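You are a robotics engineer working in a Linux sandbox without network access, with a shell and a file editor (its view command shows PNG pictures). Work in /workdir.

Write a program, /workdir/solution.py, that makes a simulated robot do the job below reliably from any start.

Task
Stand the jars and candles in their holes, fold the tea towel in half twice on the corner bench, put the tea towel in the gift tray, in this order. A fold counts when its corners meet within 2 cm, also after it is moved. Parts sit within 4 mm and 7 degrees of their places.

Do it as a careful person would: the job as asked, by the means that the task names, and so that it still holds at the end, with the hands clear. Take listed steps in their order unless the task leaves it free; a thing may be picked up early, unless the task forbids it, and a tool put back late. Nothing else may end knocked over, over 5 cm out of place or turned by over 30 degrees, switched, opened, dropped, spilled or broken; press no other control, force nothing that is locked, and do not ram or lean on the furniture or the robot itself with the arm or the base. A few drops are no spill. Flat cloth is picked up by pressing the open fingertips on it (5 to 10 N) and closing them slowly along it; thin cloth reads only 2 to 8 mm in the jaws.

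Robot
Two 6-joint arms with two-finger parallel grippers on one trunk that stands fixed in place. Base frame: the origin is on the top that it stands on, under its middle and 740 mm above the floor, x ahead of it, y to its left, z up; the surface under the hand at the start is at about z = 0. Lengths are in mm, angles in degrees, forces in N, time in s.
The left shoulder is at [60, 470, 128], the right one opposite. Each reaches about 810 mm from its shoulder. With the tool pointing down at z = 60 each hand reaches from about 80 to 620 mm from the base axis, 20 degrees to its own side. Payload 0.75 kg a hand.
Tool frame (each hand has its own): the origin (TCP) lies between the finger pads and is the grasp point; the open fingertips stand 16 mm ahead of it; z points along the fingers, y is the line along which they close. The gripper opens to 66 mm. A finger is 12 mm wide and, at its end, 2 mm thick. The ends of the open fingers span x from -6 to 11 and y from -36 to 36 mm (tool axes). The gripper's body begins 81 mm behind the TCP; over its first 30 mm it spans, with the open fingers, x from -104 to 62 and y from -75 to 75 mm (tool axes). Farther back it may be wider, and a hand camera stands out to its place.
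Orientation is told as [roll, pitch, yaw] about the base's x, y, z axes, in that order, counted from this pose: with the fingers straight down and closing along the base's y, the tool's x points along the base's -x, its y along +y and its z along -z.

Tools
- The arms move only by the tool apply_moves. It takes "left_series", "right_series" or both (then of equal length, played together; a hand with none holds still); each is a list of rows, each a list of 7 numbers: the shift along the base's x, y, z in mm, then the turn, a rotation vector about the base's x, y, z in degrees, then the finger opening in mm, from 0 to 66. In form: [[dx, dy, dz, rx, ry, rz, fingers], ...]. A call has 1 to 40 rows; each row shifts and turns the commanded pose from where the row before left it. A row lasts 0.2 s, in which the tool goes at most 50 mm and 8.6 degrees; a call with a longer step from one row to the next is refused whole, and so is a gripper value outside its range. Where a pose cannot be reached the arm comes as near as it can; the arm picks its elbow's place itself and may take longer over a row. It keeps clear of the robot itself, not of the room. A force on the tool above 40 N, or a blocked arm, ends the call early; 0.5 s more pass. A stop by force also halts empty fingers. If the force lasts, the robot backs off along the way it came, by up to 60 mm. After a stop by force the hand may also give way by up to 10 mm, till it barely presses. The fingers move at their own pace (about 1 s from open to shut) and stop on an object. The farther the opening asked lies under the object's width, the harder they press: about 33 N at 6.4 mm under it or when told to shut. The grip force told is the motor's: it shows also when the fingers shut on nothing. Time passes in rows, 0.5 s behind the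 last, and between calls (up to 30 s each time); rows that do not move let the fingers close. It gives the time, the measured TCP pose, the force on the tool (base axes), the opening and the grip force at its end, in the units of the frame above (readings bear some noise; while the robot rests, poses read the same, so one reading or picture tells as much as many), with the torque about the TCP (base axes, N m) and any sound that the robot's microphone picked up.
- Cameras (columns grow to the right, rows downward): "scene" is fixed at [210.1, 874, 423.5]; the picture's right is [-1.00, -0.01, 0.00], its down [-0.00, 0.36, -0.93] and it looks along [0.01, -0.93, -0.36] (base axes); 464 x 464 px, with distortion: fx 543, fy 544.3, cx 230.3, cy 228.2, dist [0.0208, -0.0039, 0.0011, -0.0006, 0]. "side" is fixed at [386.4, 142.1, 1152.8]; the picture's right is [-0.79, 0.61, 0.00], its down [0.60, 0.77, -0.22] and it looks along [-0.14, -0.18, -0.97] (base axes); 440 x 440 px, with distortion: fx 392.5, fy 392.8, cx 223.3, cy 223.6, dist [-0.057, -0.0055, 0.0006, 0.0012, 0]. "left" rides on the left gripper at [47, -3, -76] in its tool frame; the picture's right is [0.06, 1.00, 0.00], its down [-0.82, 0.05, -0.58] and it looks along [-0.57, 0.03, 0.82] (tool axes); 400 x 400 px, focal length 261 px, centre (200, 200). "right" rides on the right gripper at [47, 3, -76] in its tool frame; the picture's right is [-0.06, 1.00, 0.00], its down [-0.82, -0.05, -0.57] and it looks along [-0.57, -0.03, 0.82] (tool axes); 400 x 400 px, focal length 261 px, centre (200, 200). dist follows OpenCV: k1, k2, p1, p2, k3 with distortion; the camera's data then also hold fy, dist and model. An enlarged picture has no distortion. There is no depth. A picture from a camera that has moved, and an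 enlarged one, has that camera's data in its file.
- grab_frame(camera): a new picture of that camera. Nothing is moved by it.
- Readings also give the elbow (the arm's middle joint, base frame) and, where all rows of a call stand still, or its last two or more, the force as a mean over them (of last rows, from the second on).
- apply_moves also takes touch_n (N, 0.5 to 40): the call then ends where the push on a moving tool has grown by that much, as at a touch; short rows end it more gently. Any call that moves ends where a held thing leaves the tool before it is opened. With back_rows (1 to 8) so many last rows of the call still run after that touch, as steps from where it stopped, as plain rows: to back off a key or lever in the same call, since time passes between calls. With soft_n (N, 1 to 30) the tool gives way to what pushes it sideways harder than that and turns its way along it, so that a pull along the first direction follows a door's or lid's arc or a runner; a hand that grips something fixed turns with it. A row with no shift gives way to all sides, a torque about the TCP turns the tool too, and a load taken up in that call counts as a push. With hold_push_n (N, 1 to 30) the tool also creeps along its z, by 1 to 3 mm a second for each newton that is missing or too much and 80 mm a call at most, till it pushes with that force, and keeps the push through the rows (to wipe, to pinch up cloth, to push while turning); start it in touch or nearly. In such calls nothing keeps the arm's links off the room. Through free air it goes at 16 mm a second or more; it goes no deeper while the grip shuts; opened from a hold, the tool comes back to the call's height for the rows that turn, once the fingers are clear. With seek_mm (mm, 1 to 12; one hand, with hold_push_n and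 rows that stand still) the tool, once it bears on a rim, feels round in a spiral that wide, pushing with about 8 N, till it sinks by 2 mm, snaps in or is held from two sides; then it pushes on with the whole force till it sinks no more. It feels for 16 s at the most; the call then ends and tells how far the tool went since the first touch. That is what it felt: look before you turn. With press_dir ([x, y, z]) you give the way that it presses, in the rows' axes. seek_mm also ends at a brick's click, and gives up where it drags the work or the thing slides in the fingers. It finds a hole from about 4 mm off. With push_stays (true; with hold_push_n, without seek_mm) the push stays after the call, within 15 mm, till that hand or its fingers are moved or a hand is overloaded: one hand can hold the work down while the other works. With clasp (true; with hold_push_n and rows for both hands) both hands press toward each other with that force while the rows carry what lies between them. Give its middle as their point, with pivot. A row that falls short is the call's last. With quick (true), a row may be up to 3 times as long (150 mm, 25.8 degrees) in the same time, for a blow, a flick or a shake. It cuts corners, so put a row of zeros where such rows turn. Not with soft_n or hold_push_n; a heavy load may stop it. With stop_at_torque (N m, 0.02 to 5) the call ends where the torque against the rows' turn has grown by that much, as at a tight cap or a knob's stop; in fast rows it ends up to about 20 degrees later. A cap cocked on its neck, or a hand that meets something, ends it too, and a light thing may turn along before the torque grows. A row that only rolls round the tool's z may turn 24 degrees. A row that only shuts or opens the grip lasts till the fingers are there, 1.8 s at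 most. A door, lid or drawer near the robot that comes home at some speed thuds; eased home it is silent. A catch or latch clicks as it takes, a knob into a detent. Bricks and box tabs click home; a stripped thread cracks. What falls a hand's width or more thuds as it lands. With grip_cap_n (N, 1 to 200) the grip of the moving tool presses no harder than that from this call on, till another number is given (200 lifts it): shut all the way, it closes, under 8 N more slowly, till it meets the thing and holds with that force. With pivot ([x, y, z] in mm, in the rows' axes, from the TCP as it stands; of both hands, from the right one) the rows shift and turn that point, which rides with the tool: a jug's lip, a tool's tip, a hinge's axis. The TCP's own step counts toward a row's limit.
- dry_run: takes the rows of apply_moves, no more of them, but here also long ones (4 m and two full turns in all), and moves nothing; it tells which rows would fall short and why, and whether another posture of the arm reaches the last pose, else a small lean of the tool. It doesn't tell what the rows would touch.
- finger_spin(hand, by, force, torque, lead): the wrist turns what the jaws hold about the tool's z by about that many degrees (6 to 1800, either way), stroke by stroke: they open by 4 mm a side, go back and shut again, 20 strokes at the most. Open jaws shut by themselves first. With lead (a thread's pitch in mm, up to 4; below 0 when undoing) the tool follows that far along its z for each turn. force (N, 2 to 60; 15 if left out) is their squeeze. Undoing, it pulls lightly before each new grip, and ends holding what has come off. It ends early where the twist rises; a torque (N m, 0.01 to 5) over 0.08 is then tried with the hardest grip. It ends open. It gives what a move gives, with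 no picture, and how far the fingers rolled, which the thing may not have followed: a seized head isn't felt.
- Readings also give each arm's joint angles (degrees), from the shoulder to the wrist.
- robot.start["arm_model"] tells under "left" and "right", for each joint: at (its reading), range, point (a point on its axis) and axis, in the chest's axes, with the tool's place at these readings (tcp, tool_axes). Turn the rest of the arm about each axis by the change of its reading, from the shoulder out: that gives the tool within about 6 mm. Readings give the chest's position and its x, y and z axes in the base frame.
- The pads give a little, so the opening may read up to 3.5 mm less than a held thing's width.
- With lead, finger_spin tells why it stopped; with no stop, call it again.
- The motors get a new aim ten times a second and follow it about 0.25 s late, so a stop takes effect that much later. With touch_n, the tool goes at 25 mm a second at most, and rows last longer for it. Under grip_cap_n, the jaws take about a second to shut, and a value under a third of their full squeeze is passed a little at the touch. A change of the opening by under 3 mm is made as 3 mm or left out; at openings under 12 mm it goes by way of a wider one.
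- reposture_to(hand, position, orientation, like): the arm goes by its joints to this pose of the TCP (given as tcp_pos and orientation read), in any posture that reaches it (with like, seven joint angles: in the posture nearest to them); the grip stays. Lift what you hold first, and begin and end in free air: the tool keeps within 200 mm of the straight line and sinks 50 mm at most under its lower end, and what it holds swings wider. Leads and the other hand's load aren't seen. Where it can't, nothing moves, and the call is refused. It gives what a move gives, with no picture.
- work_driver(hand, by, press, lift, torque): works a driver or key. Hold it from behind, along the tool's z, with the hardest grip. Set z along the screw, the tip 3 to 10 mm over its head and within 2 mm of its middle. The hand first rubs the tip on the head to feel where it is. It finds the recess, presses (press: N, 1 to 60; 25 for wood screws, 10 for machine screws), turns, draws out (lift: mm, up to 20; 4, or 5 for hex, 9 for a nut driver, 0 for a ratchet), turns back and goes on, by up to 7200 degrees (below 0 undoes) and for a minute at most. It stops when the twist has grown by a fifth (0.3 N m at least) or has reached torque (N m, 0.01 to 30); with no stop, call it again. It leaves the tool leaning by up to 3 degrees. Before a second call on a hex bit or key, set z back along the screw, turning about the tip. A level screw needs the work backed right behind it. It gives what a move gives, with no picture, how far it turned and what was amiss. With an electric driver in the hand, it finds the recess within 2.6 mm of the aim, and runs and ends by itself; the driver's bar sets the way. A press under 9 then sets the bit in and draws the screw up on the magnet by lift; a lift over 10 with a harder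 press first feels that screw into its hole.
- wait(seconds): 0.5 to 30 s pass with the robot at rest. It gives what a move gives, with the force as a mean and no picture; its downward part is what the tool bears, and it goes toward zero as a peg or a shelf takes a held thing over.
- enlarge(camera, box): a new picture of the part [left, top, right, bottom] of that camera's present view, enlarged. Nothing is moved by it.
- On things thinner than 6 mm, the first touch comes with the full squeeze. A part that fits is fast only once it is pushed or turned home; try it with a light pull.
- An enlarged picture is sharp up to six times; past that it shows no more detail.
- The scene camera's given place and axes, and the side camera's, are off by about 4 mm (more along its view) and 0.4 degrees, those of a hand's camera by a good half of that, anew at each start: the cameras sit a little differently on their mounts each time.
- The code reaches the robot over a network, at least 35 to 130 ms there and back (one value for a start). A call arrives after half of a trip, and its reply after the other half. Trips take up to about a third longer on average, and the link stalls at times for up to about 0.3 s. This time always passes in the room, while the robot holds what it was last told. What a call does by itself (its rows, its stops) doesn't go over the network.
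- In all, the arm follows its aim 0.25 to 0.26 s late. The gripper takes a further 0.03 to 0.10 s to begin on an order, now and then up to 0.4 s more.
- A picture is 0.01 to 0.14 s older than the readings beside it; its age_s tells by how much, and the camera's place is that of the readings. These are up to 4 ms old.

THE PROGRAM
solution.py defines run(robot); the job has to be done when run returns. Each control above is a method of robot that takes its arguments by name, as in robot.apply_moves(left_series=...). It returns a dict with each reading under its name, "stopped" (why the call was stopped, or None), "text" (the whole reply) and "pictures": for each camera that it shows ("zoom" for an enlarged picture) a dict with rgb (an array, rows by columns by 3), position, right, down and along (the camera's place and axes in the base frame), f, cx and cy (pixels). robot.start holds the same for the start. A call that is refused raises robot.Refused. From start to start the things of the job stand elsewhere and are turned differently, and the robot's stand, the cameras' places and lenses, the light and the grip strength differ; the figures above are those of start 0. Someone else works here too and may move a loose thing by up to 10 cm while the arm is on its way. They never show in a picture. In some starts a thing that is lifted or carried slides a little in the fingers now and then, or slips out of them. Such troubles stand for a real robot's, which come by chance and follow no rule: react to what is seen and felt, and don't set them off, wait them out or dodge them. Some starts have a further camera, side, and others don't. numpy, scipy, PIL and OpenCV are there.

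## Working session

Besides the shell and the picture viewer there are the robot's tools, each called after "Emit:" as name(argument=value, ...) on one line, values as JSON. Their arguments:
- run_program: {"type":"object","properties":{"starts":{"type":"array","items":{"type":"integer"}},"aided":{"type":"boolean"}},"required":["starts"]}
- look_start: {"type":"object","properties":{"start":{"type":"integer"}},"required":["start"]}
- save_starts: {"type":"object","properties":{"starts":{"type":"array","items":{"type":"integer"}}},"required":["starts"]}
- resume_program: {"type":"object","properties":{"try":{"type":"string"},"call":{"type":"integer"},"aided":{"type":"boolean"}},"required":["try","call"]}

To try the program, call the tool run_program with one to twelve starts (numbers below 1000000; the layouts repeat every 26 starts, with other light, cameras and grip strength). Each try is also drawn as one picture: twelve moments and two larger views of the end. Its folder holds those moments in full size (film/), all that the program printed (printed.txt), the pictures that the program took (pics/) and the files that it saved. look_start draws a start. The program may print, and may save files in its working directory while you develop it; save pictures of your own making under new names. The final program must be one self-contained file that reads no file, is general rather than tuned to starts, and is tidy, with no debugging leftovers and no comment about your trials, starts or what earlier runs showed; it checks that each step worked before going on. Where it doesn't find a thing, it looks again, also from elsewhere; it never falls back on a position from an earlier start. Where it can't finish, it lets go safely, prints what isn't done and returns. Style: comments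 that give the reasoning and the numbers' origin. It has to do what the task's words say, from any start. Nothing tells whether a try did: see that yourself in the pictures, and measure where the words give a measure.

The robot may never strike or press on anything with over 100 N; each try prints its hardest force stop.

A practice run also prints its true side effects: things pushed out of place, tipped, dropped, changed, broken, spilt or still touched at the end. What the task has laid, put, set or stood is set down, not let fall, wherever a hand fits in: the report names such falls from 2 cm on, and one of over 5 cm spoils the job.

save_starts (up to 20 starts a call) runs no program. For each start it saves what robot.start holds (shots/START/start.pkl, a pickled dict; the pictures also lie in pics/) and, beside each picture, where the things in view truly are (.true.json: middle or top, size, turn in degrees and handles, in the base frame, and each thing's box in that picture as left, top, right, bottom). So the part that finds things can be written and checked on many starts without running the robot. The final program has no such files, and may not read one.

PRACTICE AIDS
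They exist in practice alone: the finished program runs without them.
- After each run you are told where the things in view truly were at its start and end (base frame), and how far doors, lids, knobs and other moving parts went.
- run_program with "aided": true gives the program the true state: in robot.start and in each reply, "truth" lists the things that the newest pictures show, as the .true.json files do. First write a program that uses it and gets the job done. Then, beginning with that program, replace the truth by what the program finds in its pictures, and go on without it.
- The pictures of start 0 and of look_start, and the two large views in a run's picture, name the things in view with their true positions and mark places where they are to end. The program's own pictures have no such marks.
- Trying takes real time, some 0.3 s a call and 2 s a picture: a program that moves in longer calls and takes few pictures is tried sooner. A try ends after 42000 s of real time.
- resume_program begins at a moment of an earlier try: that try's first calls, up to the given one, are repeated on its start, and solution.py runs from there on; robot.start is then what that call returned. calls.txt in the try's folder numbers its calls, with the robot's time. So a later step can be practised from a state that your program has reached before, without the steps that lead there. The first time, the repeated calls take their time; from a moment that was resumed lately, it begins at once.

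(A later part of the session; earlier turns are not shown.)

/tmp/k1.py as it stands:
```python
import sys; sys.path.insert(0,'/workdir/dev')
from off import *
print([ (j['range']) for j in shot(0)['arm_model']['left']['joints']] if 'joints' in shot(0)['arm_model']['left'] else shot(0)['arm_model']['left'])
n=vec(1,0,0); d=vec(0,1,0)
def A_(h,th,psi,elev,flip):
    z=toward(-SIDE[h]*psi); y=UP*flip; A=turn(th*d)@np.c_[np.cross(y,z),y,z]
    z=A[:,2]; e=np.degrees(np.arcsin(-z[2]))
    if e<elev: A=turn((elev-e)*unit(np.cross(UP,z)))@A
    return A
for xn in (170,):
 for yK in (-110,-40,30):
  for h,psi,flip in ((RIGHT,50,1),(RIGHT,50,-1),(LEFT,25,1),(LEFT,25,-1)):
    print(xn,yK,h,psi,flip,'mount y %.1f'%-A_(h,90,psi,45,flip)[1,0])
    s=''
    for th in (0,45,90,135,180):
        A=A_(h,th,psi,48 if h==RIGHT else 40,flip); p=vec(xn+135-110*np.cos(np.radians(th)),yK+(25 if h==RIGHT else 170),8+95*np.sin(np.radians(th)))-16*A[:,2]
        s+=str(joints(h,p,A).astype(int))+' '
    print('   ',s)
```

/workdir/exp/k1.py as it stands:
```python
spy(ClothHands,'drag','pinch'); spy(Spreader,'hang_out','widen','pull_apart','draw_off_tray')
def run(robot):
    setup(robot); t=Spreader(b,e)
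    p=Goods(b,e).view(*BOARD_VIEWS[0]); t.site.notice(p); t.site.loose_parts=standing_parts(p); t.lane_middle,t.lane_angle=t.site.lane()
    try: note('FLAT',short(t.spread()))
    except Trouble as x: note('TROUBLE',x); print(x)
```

View /workdir/viz/a.png

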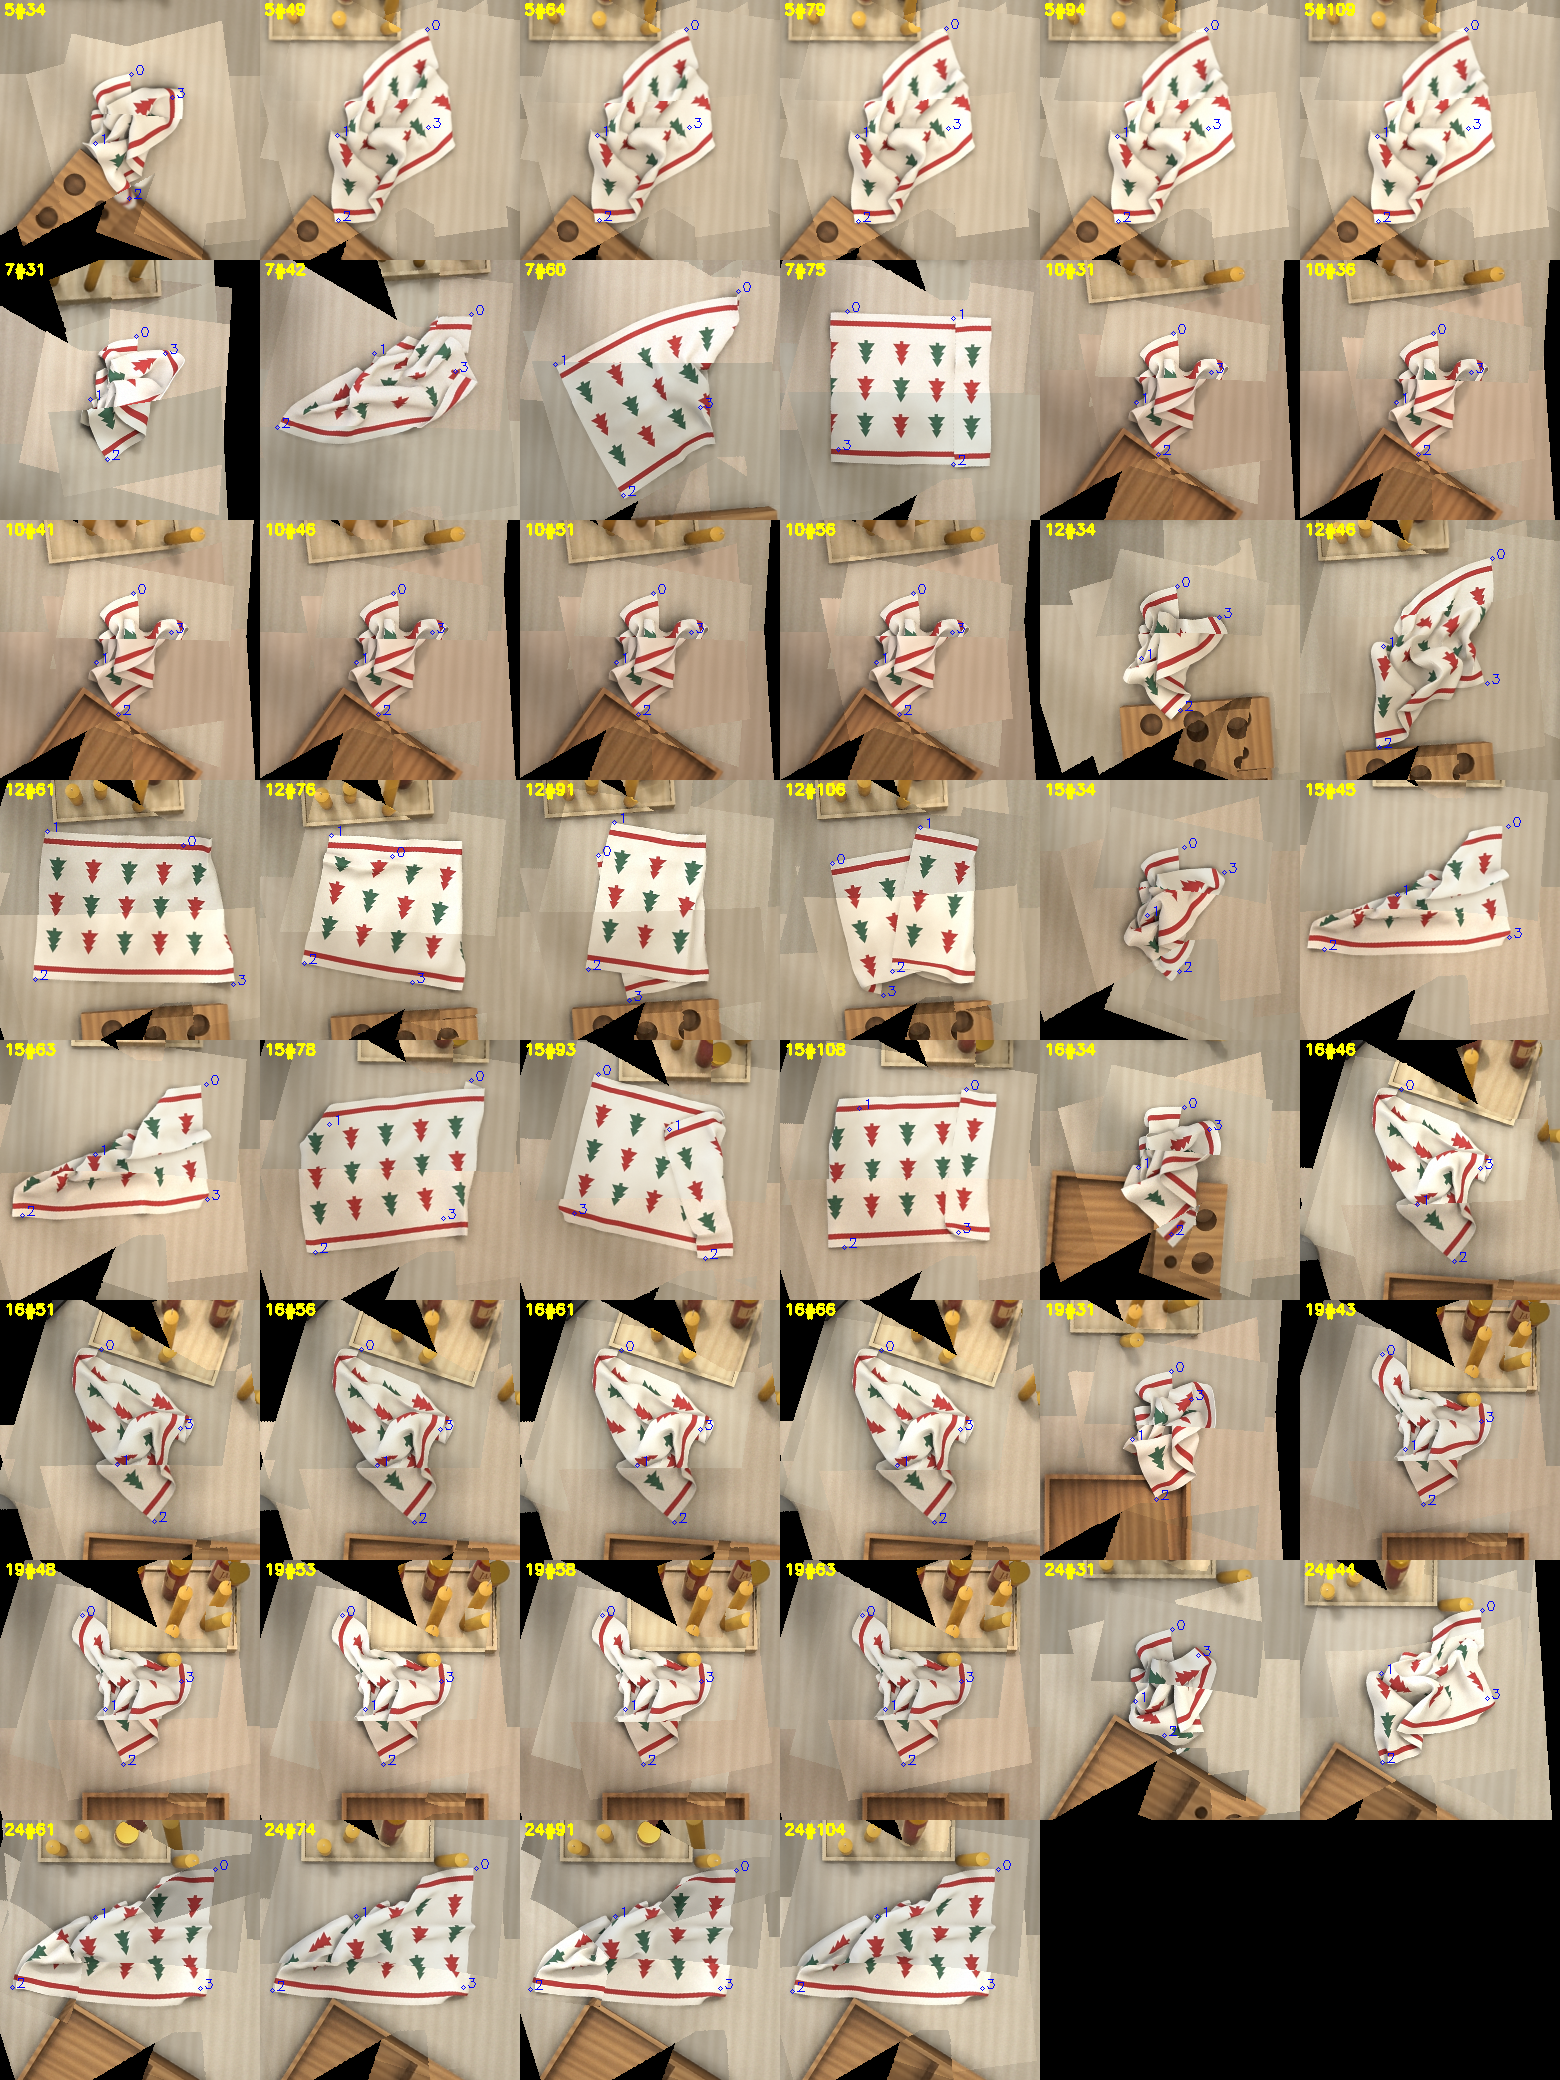

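```bash
cd /workdir; wc -l src/*.py exp/base.py exp/k1.py; cat src/10_core.py src/20_motion.py
```

```text
  159 src/10_core.py
   39 src/15_bias.py
  197 src/20_motion.py
  212 src/30_picture.py
  175 src/40_tray.py
  129 src/45_eyes.py
   46 src/50_survey.py
  148 src/55_parts_sight.py
  235 src/60_parts.py
  255 src/70_cloth_sight.py
   85 src/75_site.py
  264 src/80_spread.py
   49 exp/base.py
    6 exp/k1.py
 1999 total
from itertools import combinations, product

import numpy as np
import cv2
from scipy import ndimage
from scipy.optimize import least_squares, linear_sum_assignment
from scipy.spatial.transform import Rotation, Slerp

# All lengths are in mm, all angles in degrees, all places in the base frame.

LEFT, RIGHT = "left", "right"
HANDS = (LEFT, RIGHT)
SIDE = {LEFT: 1, RIGHT: -1}
OTHER = {LEFT: RIGHT, RIGHT: LEFT}
UP = np.array([0.0, 0.0, 1.0])


class Trouble(Exception):
    """A step did not work, and trying it again did not help."""


# ---------------------------------------------------------------- geometry

def vec(*parts):
    return np.hstack(parts).astype(float)


def on_bench(v):
    return vec(v[:2], 0)


def norm(v):
    return float(np.linalg.norm(v))


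def unit(v):
    return np.asarray(v, float) / max(norm(v), 1e-9)


def wrap(angle):
    return (angle + 180.0) % 360.0 - 180.0


def heading(v):
    return float(np.degrees(np.arctan2(v[1], v[0])))


def toward(angle):
    return np.array([np.cos(np.radians(angle)), np.sin(np.radians(angle)), 0.0])


def turn(rotvec):
    return cv2.Rodrigues(np.radians(np.asarray(rotvec, float)))[0]


def rotvec(matrix):
    return Rotation.from_matrix(matrix).as_rotvec(degrees=True)


def turn_y(angle):
    return turn([0, angle, 0])


def turn_z(angle):
    return turn([0, 0, angle])


FINGERS_DOWN = np.diag([-1.0, 1.0, -1.0])


def tool_axes(yaw, lean=0.0):
    """Tool axes with the hand camera facing `yaw` and the fingers leaning that way by `lean`.

    The lean is about the closing line, so both fingertips stay at one height."""
    return turn_z(yaw) @ turn_y(-lean) @ FINGERS_DOWN


# ---------------------------------------------------------------- arm kinematics

# From robot.start["arm_model"]: the elbow lies 300 mm along and 60 mm ahead of the upper arm,
# the wrist's middle 300 mm beyond it and the TCP 200 mm beyond that.
SHOULDER = {hand: vec(60, 470 * SIDE[hand], 128) for hand in HANDS}
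UPPER_ARM, FOREARM, HAND_LENGTH = vec(60, 0, 300), 300.0, 200.0
FINGERTIP = 16.0
# The joints' ranges with a margin. The shoulder leans back by 28 degrees at most, which keeps
# the elbow off the wall and the cabinet; the wrist stays off its singular straight posture.
JOINT_LOW = vec(-40, -28, 19, -130, 12, -168)
JOINT_HIGH = vec(115, 67, 160, 130, 122, 168)


def links(hand, q):
    """The axes of each link, and the places of elbow, wrist and TCP, at joint angles q."""
    s = -SIDE[hand]
    frames = [turn_z(s * q[0])]
    for step in (turn_y(q[1]), turn_y(q[2]), turn_z(s * q[3]), turn_y(q[4]), turn_z(s * q[5])):
        frames.append(frames[-1] @ step)
    elbow = SHOULDER[hand] + frames[1] @ UPPER_ARM
    wrist = elbow + FOREARM * frames[2][:, 2]
    return frames, elbow, wrist, wrist + HAND_LENGTH * frames[5][:, 2]


def joints(hand, place, axes):
    """Joint angles (elbow up) for a TCP pose; beyond reach, those of the stretched arm."""
    s = -SIDE[hand]
    w = place - HAND_LENGTH * axes[:, 2] - SHOULDER[hand]
    upper = norm(UPPER_ARM)
    bend = np.arccos(np.clip((w @ w - upper ** 2 - FOREARM ** 2) / (2 * upper * FOREARM), -1, 1))
    rise = np.arctan2(np.hypot(w[0], w[1]), w[2]) - np.arctan2(
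        FOREARM * np.sin(bend), upper + FOREARM * np.cos(bend))
    q1 = np.degrees(rise - np.arctan2(UPPER_ARM[0], UPPER_ARM[2]))
    pitch = np.degrees(rise + bend)
    m = (turn_z(heading(w)) @ turn_y(pitch)).T @ axes
    return vec(s * heading(w), q1, pitch - q1, s * heading(m[:, 2]),
               np.degrees(np.arccos(np.clip(m[2, 2], -1, 1))), s * heading((-m[2, 0], m[2, 1])))


def joint_margin(hand, place, axes):
    """Degrees left to the nearest end of a joint's range; below 0 if out of reach."""
    q = joints(hand, place, axes)
    return float(min((q - JOINT_LOW).min(), (JOINT_HIGH - q).min()))


def joint_lag(hand, q):
    """How far each joint's command stands from the joint: by weight, and either way by friction.

    Fitted to resting readings: both grow with the lever of the links that a joint carries."""
    frames, *places = links(hand, q)
    elbow, wrist, tcp = ((place - SHOULDER[hand]) @ frames[0][:, 0] / 400 for place in places)
    outer = 0.77 * wrist + 0.23 * tcp
    sag = vec(0, 0.45 * elbow + 0.9 * outer, 0.55 * (outer - elbow), 0, 0, 0)
    return -sag, vec(0.1, 0.42, 0.1, 0.06, 0.2, 0.08) + vec(0, 0.47, 0.8, 0, 0, 0) * abs(sag)


# The hand as balls (x, y, z, radius) in tool axes, from the given sizes and from pictures: one shut
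# finger from its tip on; then the rail, motor, hand camera, the wide mount opposite to it, and wrist.
FINGER_BALLS = np.array([[4, 1, 8, 9], [2, 10, -15, 17], [-2, 17, -42, 25]], float)
HAND_BALLS = np.array([[-10, 55, -75, 38], [-10, -55, -75, 38], [-12, 0, -80, 38], [-15, 0, -115, 42],
                       [48, 0, -78, 18], [-65, 0, -120, 25], [-100, 0, -110, 28], [0, 0, -160, 45],
                       [0, 0, -200, 45]], float)
# The trunk: a post 100 mm high, and a mast that leans back from it.
TRUNK_BALLS = np.array([[0, 0, z, 52] for z in (10, 45, 80)] + [[-0.3 * z, 0, 100 + z, 28] for z in range(30, 500, 35)])


def arm_balls(hand, place, axes, opening):
    _, elbow, wrist, _ = links(hand, joints(hand, place, axes))
    finger = FINGER_BALLS + [0, opening / 2, 0, 0]
    own = np.vstack([finger, finger * [1, -1, 1, 1], HAND_BALLS])
    forearm = [vec(wrist + share * (elbow - wrist), 35) for share in np.linspace(0.15, 1, 7)]
    return np.vstack([np.c_[place + own[:, :3] @ axes.T, own[:, 3]], forearm])


def ball_gap(these, those):
    return float((np.linalg.norm(these[:, None, :3] - those[:, :3], axis=2) - these[:, 3:] - those[:, 3]).min())


def clearance(poses, opening=66.0):
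    """The least gap that arms in these poses leave to each other and to the trunk."""
    balls = [arm_balls(hand, *pose, opening) for hand, pose in poses.items()]
    return min(ball_gap(these, those) for these, those in combinations(balls + [TRUNK_BALLS], 2))


# ---------------------------------------------------------------- moving

ROW_TIME, ROW_TURN, MAX_ROWS = 0.2, 7.8, 40
PARK = vec(300, 330, 280)


class Arm:
    """One arm: its last reading, and how far each joint's command stands ahead of it (its play).

    The command itself is never told. For each joint, a Kalman filter over the play and the
    friction's size learns both from where the free arm comes to rest."""

    def __init__(self, hand):
        self.hand = hand
        self.play, self.friction = np.zeros(6), np.ones(6)
        self.doubt = np.tile(np.diag([1.0, 0.25 ** 2]), (6, 1, 1))
        self.asked_opening = None
        self.bias = PoseBias(hand)

    def read(self, reply):
        get = lambda name: reply[f"{self.hand}_{name}"]
        self.read_place = vec(get("tcp_pos"))
        self.read_axes = Rotation.from_euler("xyz", get("orientation"), degrees=True).as_matrix() @ FINGERS_DOWN
        self.force = vec(get("wrist_force"))
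        self.opening = get("opening")
        self.grip = get("grasp_force")
        if self.asked_opening is None:
            self.asked_opening = 0.0 if self.grip > 5 else min(self.opening, 66.0)

    @property
    def pose(self):
        return self.bias.true_pose(self.read_place, self.read_axes)

    @property
    def place(self):
        return self.pose[0]

    @property
    def axes(self):
        return self.pose[1]

    def command(self, q):
        frames, _, _, tcp = links(self.hand, q + joint_lag(self.hand, q)[0] + self.play)
        return tcp, frames[5]

    def rows(self, poses, opening):
        """Rows that take the arm through `poses` (as read), with the joints' lag allowed for."""
        q = joints(self.hand, self.read_place, self.read_axes)
        place, axes = self.command(q)
        rows, play = [], self.play
        for pose in poses:
            next_q = joints(self.hand, *pose)
            friction = joint_lag(self.hand, next_q)[1] * self.friction
            self.play = np.clip(self.play + 5 * (next_q - q), -friction, friction)
            next_place, next_axes = self.command(next_q)
            rows.append(vec(next_place - place, rotvec(next_axes @ axes.T), opening).tolist())
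            q, place, axes = next_q, next_place, next_axes
        self.play = play
        return rows

    def moved(self, rows, reply, bearing):
        """Takes a move's reply; what the rows asked and the joints did not follow is their play."""
        before = expected = joints(self.hand, self.read_place, self.read_axes)
        place, axes = self.command(before)
        for row in rows:
            place, axes = place + row[:3], turn(row[3:6]) @ axes
            asked = joints(self.hand, place, axes)
            weight, friction = joint_lag(self.hand, expected)
            way = np.clip((asked - weight - expected) / (friction * self.friction), -1, 1)
            expected = asked - weight - way * friction * self.friction
        self.read(reply)
        self.asked_opening = rows[-1][6]
        q = joints(self.hand, self.read_place, self.read_axes)
        weight, friction = joint_lag(self.hand, q)
        self.play = asked - q - weight
        if reply["stopped"]:
            self.play = np.clip(-weight, -friction, friction)
        elif not bearing:
            self.doubt[:, 0, 0] += (0.15 * friction) ** 2 * (abs(q - before).sum() / 20 + 0.1)
            for j in range(6):
                if abs(q[j] - before[j]) > 0.08 and abs(way[j]) > 0.9:
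                    self.learn_play(j, np.sign(way[j]) * friction[j])
                elif abs(self.play[j]) > friction[j] * self.friction[j]:
                    self.learn_play(j, np.sign(self.play[j]) * friction[j])

    def learn_play(self, j, edge):
        """Joint j was dragged along, so its play is truly at this edge of the friction's band."""
        slopes, noise = vec(1, edge), (0.3 * abs(edge) + 0.02) ** 2
        surprise = self.play[j] - edge * self.friction[j]
        if surprise ** 2 > 6 * (slopes @ self.doubt[j] @ slopes + noise):
            # The robot has shifted the command by itself, as it does to keep up a push.
            self.doubt[j, 0, 0] += 25 * surprise ** 2
        gain = self.doubt[j] @ slopes / (slopes @ self.doubt[j] @ slopes + noise)
        self.doubt[j] -= np.outer(gain, slopes @ self.doubt[j])
        self.play[j] -= gain[0] * surprise
        self.friction[j] = np.clip(self.friction[j] + gain[1] * surprise, 0.4, 1.8)


class Body:
    """Moves the two arms along straight lines between true poses."""

    def __init__(self, robot):
        self.robot = robot
        self.arm = {hand: Arm(hand) for hand in HANDS}
        for arm in self.arm.values():
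            arm.read(robot.start)

    def apply(self, series, bearing=False, **options):
        """Plays rows for one hand or both; gives why they were stopped, or None.

        `bearing` tells that the move ends against something, which says nothing about friction."""
        parts = np.max([[np.ceil(max(norm(row[:3]) / 49.5, norm(row[3:6]) / 8.5, 1)) for row in rows]
                        for rows in series.values()], axis=0).astype(int).tolist()
        series = {hand: [[v / n for v in row[:6]] + row[6:] for row, n in zip(rows, parts) for _ in range(n)]
                  for hand, rows in series.items()}
        count = len(next(iter(series.values())))
        for first in range(0, count, MAX_ROWS):
            part = {hand: rows[first:first + MAX_ROWS] for hand, rows in series.items()}
            reply = self.robot.apply_moves(**{f"{hand}_series": rows for hand, rows in part.items()}, **options)
            for hand, arm in self.arm.items():
                if hand in part:
                    arm.moved(part[hand], reply, bearing or "hold_push_n" in options)
                else:
                    arm.read(reply)
            self.reply = reply
            if reply["stopped"]:
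                return reply["stopped"]
        return None

    def follow(self, paths, speed=220.0, opening=None, rest=1, **options):
        """Takes each hand in `paths` through its list of (place, axes), the hands in step."""
        knots = {}
        for hand, path in paths.items():
            arm = self.arm[hand]
            places, axes = zip((arm.read_place, arm.read_axes), *(arm.bias.read_pose(*pose) for pose in path))
            knots[hand] = np.array(places), Rotation.from_matrix(np.array(axes))
        length = np.max([np.maximum(np.linalg.norm(np.diff(places, axis=0), axis=1) / (speed * ROW_TIME),
                                    np.degrees((turns[1:] * turns[:-1].inv()).magnitude()) / ROW_TURN)
                         for places, turns in knots.values()], axis=0)
        times = vec(0, np.cumsum(np.maximum(length, 1e-3)))
        ticks = np.linspace(0, times[-1], int(np.ceil(times[-1])) + 1)[1:]
        series = {}
        for hand, (places, turns) in knots.items():
            arm = self.arm[hand]
            poses = zip(np.array([np.interp(ticks, times, column) for column in places.T]).T,
                        Slerp(times, turns)(ticks).as_matrix())
            asked = arm.asked_opening if opening is None else opening
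            series[hand] = arm.rows(poses, asked) + [[0] * 6 + [asked]] * rest
        return self.apply(series, **options)

    def move(self, hand, place, axes=None, **options):
        axes = self.arm[hand].axes if axes is None else axes
        return self.follow({hand: [(vec(place), axes)]}, **options)

    def route(self, hand, goal, height, spread):
        """Up to `height`, outward by `spread`, by the joints to the same beside the goal, and in to it."""
        ends = [(vec(place[:2], max(place[2], height)), axes) for place, axes in (self.arm[hand].pose, goal)]
        floor = min(place[2] for place, _ in ends)
        aside = [joints(hand, place + [0, SIDE[hand] * spread, 0], axes) for place, axes in ends]
        between = [links(hand, q) for q in np.linspace(*aside, 14)]
        between = [(vec(tcp[:2], max(tcp[2], floor)), frames[5]) for frames, _, _, tcp in between]
        return [ends[0]] + between + [ends[1], goal]

    def travel(self, goals, height=150.0, **options):
        """Moves to the poses in `goals`, not sideways below `height`, and keeps the arms apart.

        Up there the joints go straight to their goal, so no joint leaves its range on the way."""
        still = {hand: self.arm[hand].pose for hand in HANDS if hand not in goals}
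        for spread, lift in ((0, 0), (70, 0), (150, 0), (150, 120), (240, 120)):
            paths = {hand: self.route(hand, goal, height + lift, spread) for hand, goal in goals.items()}
            gaps = [clearance({**still, **dict(zip(paths, poses))}, 40) for poses in zip(*paths.values())]
            if min(gaps) >= min(20, gaps[0] - 3, gaps[-1] - 3):
                return self.follow(paths, **options)
        raise Trouble("the arms are in each other's way")

    def park(self, hands=HANDS, **options):
        return self.travel({hand: (PARK * [1, SIDE[hand], 1], tool_axes(0)) for hand in hands}, **options)

    def settle(self, goals, tolerance=2.0, tries=3, **options):
        """Moves to the poses in `goals` and takes up what the soft joints leave over."""
        for _ in range(tries):
            stopped = self.follow({hand: [pose] for hand, pose in goals.items()}, rest=1, **options)
            goals = {hand: pose for hand, pose in goals.items()
                     if norm(self.arm[hand].place - pose[0]) > tolerance}
            if stopped or not goals:
                return stopped
        return None

    def shift(self, shifts, rows=1, **options):
        """Shifts the command as it stands, as is needed while a hand bears on something."""
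        return self.apply({hand: [vec(vec(by) / rows, 0, 0, 0, self.arm[hand].asked_opening).tolist()] * rows
                           for hand, by in shifts.items()}, **options)

    def fingers(self, hands, openings, **options):
        return self.apply({hand: [[0] * 6 + [float(o)] for o in openings] for hand in hands}, **options)
```

```bash
cd /workdir; cat src/70_cloth_sight.py src/75_site.py
```

```text
# ---------------------------------------------------------------- seeing the towel

# The towel and its print, measured in pictures: a stripe along each long edge, and six columns
# of three trees between them, which all point across the towel the same way.
LENGTH, WIDTH = 390.0, 270.0
STRIPE_INSET, STRIPE_WIDTH = 18.6, 10.0
TREE_COLUMNS, TREE_ROWS = 32.5 + 65.0 * np.arange(6), -68.5 + 66.0 * np.arange(3)
HALF_TREE = np.array([[26, 0], [11, 8.7], [10.4, 4.4], [-1, 12.3], [-1.7, 6.9], [-13.8, 16], [-13.7, 3.3], [-19, 3.1]])
TREE = np.vstack([HALF_TREE, HALF_TREE[:0:-1] * [1, -1]])
TREE_AREA = 665.0


def pieces(mask, least):
    """The mask's connected pieces of at least that many cells, largest first."""
    count, labels, stats, _ = cv2.connectedComponentsWithStats(mask.astype(np.uint8), connectivity=8)
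    return [labels == i for i in sorted(range(1, count), key=lambda i: -stats[i, 4]) if stats[i, 4] >= least]


def distance_to(mask):
    return cv2.distanceTransform((~mask).astype(np.uint8), cv2.DIST_L2, 5)


def border(mask):
    """The cells along the mask's longest outline, anticlockwise."""
    return max(cv2.findContours(mask.astype(np.uint8), cv2.RETR_EXTERNAL, cv2.CHAIN_APPROX_NONE)[0], key=len)[::-1, 0]


def smooth_mean(image, weight, sigma):
    """The weighted mean around each cell; worked out at an eighth of the size, for speed."""
    small = lambda full: blur(cv2.resize(full.astype(np.float32), None, fx=1 / 8, fy=1 / 8,
                                         interpolation=cv2.INTER_AREA), sigma / 8)
    return cv2.resize(small(image * weight) / (small(weight) + 1e-4), image.shape[::-1])


def cloth_colours(picture, plan, height):
    """Per cell: how white it is (0 on the bench, 1 on the towel), and whether it is red or green."""
    seen = plan.draw(picture.lens, shrink(picture.free, 2), height) > 0.99
    warmth, yellow, redness, light = (plan.draw(picture.lens, channel, height) for channel in (
        blur(picture.warmth, 0.6), picture.yellow, picture.redness, picture.light))
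    red = seen & (yellow < -0.45) & (redness > 0.4) & (light > 14)
    green = seen & (yellow > 0.25) & (redness < -0.22) & (warmth < 0) & (light > 14)
    pale = seen & (abs(yellow) < 0.15) & (abs(warmth) < 0.25) & (light > 45)
    # White and bench differ little, and by the light: both are measured here, in and around the
    # print, from which hardly any white lies farther than 40 mm.
    away = distance_to((red | green) & (blur(pale, 12) > 0.3))
    plain = pale & (away > 40) & (abs(warmth) < 0.09)
    cooler = smooth_mean(warmth, plain & (warmth > smooth_mean(warmth, plain, 40) - 0.04), 40) - warmth
    white = pale & (away > 6) & (away < 12)
    contrast = max(np.median(cooler[white]), 0.05) if white.sum() > 300 else 0.1
    # Both inks are dark in blue, and their true edge lies halfway down to that.
    blue = plan.draw(picture.lens, blur(picture.rgb[..., 2], 0.5), height)
    dark = seen & (blue < 0.62 * cv2.dilate(cv2.erode(blue, disc(1)), disc(7)))
    red, green = (shrink(ink, 2) | dark & grow(ink, 2) for ink in (red, green))
    return np.dstack([cooler / contrast * (pale & (away < 75)), red, green]), seen


class Cloth:
    """The towel from above, at 1 mm a cell.

    Each cell comes from the picture that shows it finest, or from the `favoured` hand's if that shows it."""

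    plan = Plan((20, -620), (640, 480), 1.0)

    def __init__(self, pictures, height=2.0, favoured=None):
        colours, best = np.zeros(self.plan.shape + (3,), np.float32), np.zeros(self.plan.shape)
        for picture in pictures:
            if not hasattr(picture, "drawn"):
                offset = self.plan.points(height) - picture.lens.place
                drawn, seen = cloth_colours(picture, self.plan, height)
                picture.drawn = drawn, seen * picture.lens.focal * abs(offset[..., 2]) / (offset ** 2).sum(2)
            fineness = picture.drawn[1] * (100 if picture.hand == favoured else 1)
            colours[fineness > best] = picture.drawn[0][fineness > best]
            best = np.maximum(best, fineness)
        self.pictures = pictures
        self.seen = best > 0
        self.whiteness, red, green = colours[..., 0], colours[..., 1] > 0, colours[..., 2] > 0
        white = grow(shrink(self.whiteness > 0.5, 1), 1)
        ink = (red | green) & grow(white, 20)
        whole = pieces(grow(shrink(shrink(grow(white | ink, 5), 5), 2), 2), 2000)
        whole = max(whole, key=lambda piece: min((piece & ink).sum(), (piece & white).sum()), default=white & False)
        self.mask = ndimage.binary_fill_holes(whole)
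        self.red, self.ink = red & grow(self.mask, 2), ink & grow(self.mask, 2)

    def at(self, mask, points):
        return sample(mask.astype(np.float32), self.plan.cell(points))

    @property
    def middle(self):
        return vec(self.plan.xy[self.mask].mean(0), 0)

    @property
    def rim(self):
        return raised(self.plan.place(border(self.mask)), 0)

    def farthest_from(self, place):
        rim = self.rim
        return rim[np.linalg.norm(rim - place, axis=1).argmax()]

    @property
    def span(self):
        end = self.farthest_from(self.middle)
        return norm(self.farthest_from(end) - end)

    @property
    def whole(self):
        return self.mask.any() and not (grow(self.mask, 5) & ~self.seen).any()

    def stripes(self):
        """The red that has smooth sides, as a tree has not, or is longer than a tree."""
        found = np.zeros_like(self.red)
        for piece in pieces(self.red, 150):
            cells = np.argwhere(piece).astype(np.float32)
            _, sides, _ = cv2.minAreaRect(cells)
            thick = distance_to(~piece).max()
            if max(sides) > 58 or (max(sides) > 26 and thick < 8 and len(cells) > 1.45 * thick * max(sides)):
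                found |= piece
        return found

    def trees(self):
        """Place and heading of each tree that shows whole and undistorted, so on flat cloth."""
        stencil = Plan((-45, -45), (45, 45), 0.5)
        shape = cv2.fillPoly(np.zeros(stencil.shape, np.float32), [stencil.cell(TREE).round().astype(np.int32)], 1)
        found = []
        for piece in pieces(self.ink, 0.7 * TREE_AREA):
            points = self.plan.xy[piece]
            if len(points) > 1.5 * TREE_AREA:
                continue
            middle = points.mean(0)
            inside = lambda angle: sample(shape, stencil.cell((points - middle) @ turn_z(angle)[:2, :2])).sum()
            angle = max(range(0, 360, 6), key=inside)
            angle = max(range(angle - 4, angle + 5), key=inside)
            if inside(angle) > 0.7 * (len(points) + TREE_AREA - inside(angle)):
                found.append((vec(middle, 0), angle))
        return found

    def trace_stripe(self, start, way):
        """The stripe's middle line in steps of 5 mm, as far as it is even and nearly straight."""
        line, offsets, red = [start], np.arange(-12, 12.1, 0.5), self.red.astype(np.float32)
        while len(line) < LENGTH / 5:
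            ahead, across = line[-1] + 5 * way, np.cross(UP, way)
            runs, _ = ndimage.label(sample(red, self.plan.cell(ahead + offsets[:, None] * across)) > 0.5)
            run = offsets[runs == runs[len(runs) // 2]]
            if not runs[len(runs) // 2] or abs(np.ptp(run) - STRIPE_WIDTH) > 3.5 or abs(run.mean()) > 2:
                break
            line.append(ahead + run.mean() * across)
            way = unit(2 * way + unit(line[-1] - line[max(len(line) - 4, 0)]))
        return np.array(line)

    def corners(self):
        """The places where a stripe ends at the outline, with its hem lying open beside it."""
        found = []
        for touch in pieces(self.red & grow(self.seen & ~self.mask, 4), 6):
            end = self.plan.xy[touch].mean(0)
            near = self.plan.xy[self.red & (np.linalg.norm(self.plan.xy - end, axis=2) < 20)]
            if len(near) < 80 or np.linalg.norm(self.plan.xy[touch] - end, axis=1).max() > 14:
                continue
            way = vec(unit(near.mean(0) - end), 0)
            line = self.trace_stripe(vec(near.mean(0), 0), way)
            if len(line) < 4:
                continue
            way = unit(line[min(len(line) - 1, 5)] - line[1])
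            length = (line[1] - vec(end, 0)) @ way + 2
            line = np.vstack([line[1] - length * way, line[1:]])
            for side in (1, -1):
                corner, steps = Corner(line, side), np.linspace(0, 1, 5)
                cloth = lambda us, vs: np.mean([self.at(self.mask, corner.at(u, v)) for u, v in np.broadcast(us, vs)])
                far = min(corner.length, 45) - 15 * steps
                if min(cloth(far, -10), cloth(far, 24)) > 0.7 and cloth(far, -26) < 0.3:
                    corner.square = cloth(5, -14 * steps) > 0.7 and cloth(-6, -16 * steps) < 0.3
                    found.append(corner)
        return found


class Corner:
    """A corner with its stripe; `side` is 1 if the towel lies to the left of that stripe, else -1."""

    def __init__(self, line, side):
        self.line, self.side, self.square = line, side, False
        self.run = vec(0, np.cumsum(np.linalg.norm(np.diff(line, axis=0), axis=1)))
        self.length = self.run[-1]

    def on_line(self, u):
        return vec([np.interp(u, self.run, column) for column in self.line.T])

    def way(self, u=20.0):
        return unit(self.on_line(u + 15) - self.on_line(min(u, self.length) - 15))

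    def at(self, u, inward=0.0):
        way = self.way(max(u, 15))
        return self.on_line(u) + min(u, 0) * way + inward * self.side * np.cross(UP, way)


def open_corners(cloth):
    """The corners that either hand sees; raised cloth hides some of them from the other one."""
    found = [corner for hand in HANDS for corner in Cloth(cloth.pictures, favoured=hand).corners()]
    found.sort(key=lambda corner: -corner.length - 30 * corner.square)
    return [corner for i, corner in enumerate(found)
            if all(norm(corner.at(0) - better.at(0)) > 15 for better in found[:i])]


class Layer:
    """A flat stretch of the towel in its own measures: u from one end, v from its middle line."""

    def __init__(self, own, places):
        self.own, self.places = own, places
        a, b = own - own.mean(0), (places - places.mean(0))[:, :2]
        self.angle = heading(((a * b).sum(), (a[:, 0] * b[:, 1] - a[:, 1] * b[:, 0]).sum()))
        self.u, self.v = toward(self.angle), toward(self.angle + 90)
        self.origin = places.mean(0) - own.mean(0) @ [self.u, self.v]
        self.misfit = places - self.origin - own @ [self.u, self.v]

    def at(self, u, v):
        """Where that point of the cloth lies, going mostly by the trees nearest to it."""
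        own = np.stack(np.broadcast_arrays(u, v), -1)
        weights = (((own[..., None, :] - self.own) ** 2).sum(-1) + 30 ** 2) ** -2.0
        return self.origin + own @ [self.u, self.v] + weights @ self.misfit / weights.sum(-1)[..., None]


def top_layers(cloth):
    """The largest set of trees that stand as printed, as a layer counted from either of its ends."""
    trees = cloth.trees()
    places = np.array([place for place, _ in trees])
    pitch = vec(np.diff(TREE_COLUMNS)[0], np.diff(TREE_ROWS)[0])
    best = []
    for first, (_, angle) in enumerate(trees):
        alike = np.array([abs(wrap(other - angle)) < 15 for _, other in trees])
        grid, across = {first: np.zeros(2)}, angle
        # Grown from tree to neighbouring tree, so that a slight bend does not add up.
        for _ in range(6):
            for known, new in product(list(grid), np.flatnonzero(alike)):
                step = (places[new] - places[known]) @ np.array([toward(across - 90), toward(across)]).T
                cells = np.round(step / pitch)
                if new not in grid and abs(cells).max() == 1 and norm(step - cells * pitch) < 6 + 2 * (len(grid) < 2):
                    grid[new] = grid[known] + cells
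            if len(grid) > 1:
                across = Layer(np.array(list(grid.values())) * pitch, places[list(grid)]).angle + 90
        best = max(best, list(grid.items()), key=len)
    if len(best) < 2:
        return []
    cells, places = np.array([cell for _, cell in best]), places[[index for index, _ in best]]
    cells -= cells.min(0)
    if cells[:, 1].max() > 2:
        return []

    def stripes_shown(layer):
        return sum(cloth.at(cloth.red, layer.at(np.arange(10, 180, 5), side * (WIDTH / 2 - STRIPE_INSET))).mean()
                   for side in (1, -1))

    layers = []
    for sign, columns in ((1, cells[:, 0]), (-1, cells[:, 0].max() - cells[:, 0])):
        layers.append(max((Layer(np.c_[TREE_COLUMNS[0] + columns * pitch[0], sign * TREE_ROWS[cells[:, 1].astype(int) + row]],
                                 places) for row in range(3 - int(cells[:, 1].max()))), key=stripes_shown))
    return layers


# ---------------------------------------------------------------- the room left for the towel

# The nearest wall seen stands 640 mm ahead. The board's rim is 10 mm high; a candle on it or in
# its hole reaches up to 80 mm.
WALL_X, BOARD_TOP, PARTS_TOP = 640.0, 10.0, 80.0


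def rectangle(middle, angle, half, count=12):
    return vec(middle[:2], 0) + raised(box_sides(0, vec(half), count)[0] / 0.975, 0) @ turn_z(angle).T


class Site:
    """What the towel and the hands have to keep clear of: tray, board, parts, trunk and wall."""

    def __init__(self, eyes):
        self.eyes = eyes
        self.plan = Plan((0, -100), (660, 620), 2.0)
        self.board = np.zeros(self.plan.shape, bool)
        self.from_board = np.full(self.plan.shape, 500.0)
        self.loose_parts = []

    def notice(self, picture):
        """Marks the board where the picture shows its tan, and clears it where it shows bench or towel."""
        seen = self.plan.draw(picture.lens, shrink(picture.free & (picture.light > 35), 2), BOARD_TOP) > 0.99
        warmth = self.plan.draw(picture.lens, blur(picture.warmth, 1.0), BOARD_TOP)
        yellow = self.plan.draw(picture.lens, picture.yellow, BOARD_TOP)
        tan = seen & (warmth > 0.11) & (yellow > -0.12) & (self.eyes.tray.distance(self.plan.xy) > 150)
        board = self.board & ~(seen & (warmth < 0.07)) | tan
        for piece in pieces(grow(shrink(board, 3), 3), 1000)[:1]:
            hull = cv2.convexHull(border(piece))
            self.board = cv2.fillConvexPoly(np.zeros(self.plan.shape, np.uint8), hull, 1) > 0
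            self.from_board = distance_to(self.board) - distance_to(~self.board)
            self.from_board *= self.plan.step

    def board_gap(self, points):
        return sample(self.from_board, self.plan.cell(points), 300.0)

    def gap(self, points):
        """Level distance to the nearest thing. Cloth may brush the board, which is low and empty."""
        points = np.asarray(points)
        return np.min([self.eyes.tray.distance(points), self.board_gap(points) + 6, WALL_X - points[..., 0],
                       np.linalg.norm(points[..., :2], axis=-1) - 55], axis=0)

    def room(self, hand, pose, opening):
        """The least gap that an arm in this pose leaves to any of these things."""
        balls, tray = arm_balls(hand, *pose, opening), self.eyes.tray
        places, radii = balls[:, :3], balls[:, 3]
        tall = [(tray.to_base(at, 0), PART_RADIUS[kind]) for kind, at in HOLES]
        tall += [(part.foot, part.radius + 5) for part in self.loose_parts]
        prisms = [(tray.distance(places), TRAY_TOP), (self.board_gap(places), BOARD_TOP)]
        prisms += [(np.linalg.norm((places - foot)[:, :2], axis=1) - radius, PARTS_TOP) for foot, radius in tall]
        gaps = [np.hypot(np.maximum(beside, 0), np.maximum(places[:, 2] - top, 0)) - radii for beside, top in prisms]
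        return min(np.min(gaps), (WALL_X - places[:, 0] - radii).min(), ball_gap(balls, TRUNK_BALLS))

    def best_ways(self, ways, opening):
        """Picks from each hand's list of (cost, poses) so that all is within reach and keeps clear.

        Gives the poses for each hand, and by how many mm or degrees the best choice still falls short."""
        def lack(hand, poses):
            return (max(2 - min(joint_margin(hand, *pose) for pose in poses), 0)
                    + max(5 - min(self.room(hand, pose, opening) for pose in poses), 0))

        ranked = [sorted(((cost + 10 * (short := lack(hand, poses)), short, poses) for cost, poses in options),
                         key=lambda way: way[0])[:20] for hand, options in ways.items()]
        best = (np.inf, np.inf, None)
        for choice in sorted(product(*ranked), key=lambda choice: sum(way[0] for way in choice)):
            cost, short = (sum(way[i] for way in choice) for i in (0, 1))
            if cost >= best[0]:
                break
            paths = dict(zip(ways, (way[2] for way in choice)))
            close = max(10 - min(clearance(dict(zip(paths, poses)), opening) for poses in zip(*paths.values())), 0)
            best = min(best, (cost + 10 * close, short + close, paths), key=lambda entry: entry[0])
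        return best[2], best[1]

    def lane(self):
        """The middle and heading of the roomiest place for the flat towel that both hands reach."""
        def score(place):
            y, angle = place
            gap = self.gap(rectangle((320, y), angle, (LENGTH / 2, WIDTH / 2))).min()
            return min(gap, 15) + 0.2 * min(gap, 45) - 0.1 * abs(y - 20) - 0.4 * abs(angle)

        y, angle = max(product(range(-60, 171, 4), range(-12, 13, 2)), key=score)
        return vec(320, y, 0), float(angle)
```

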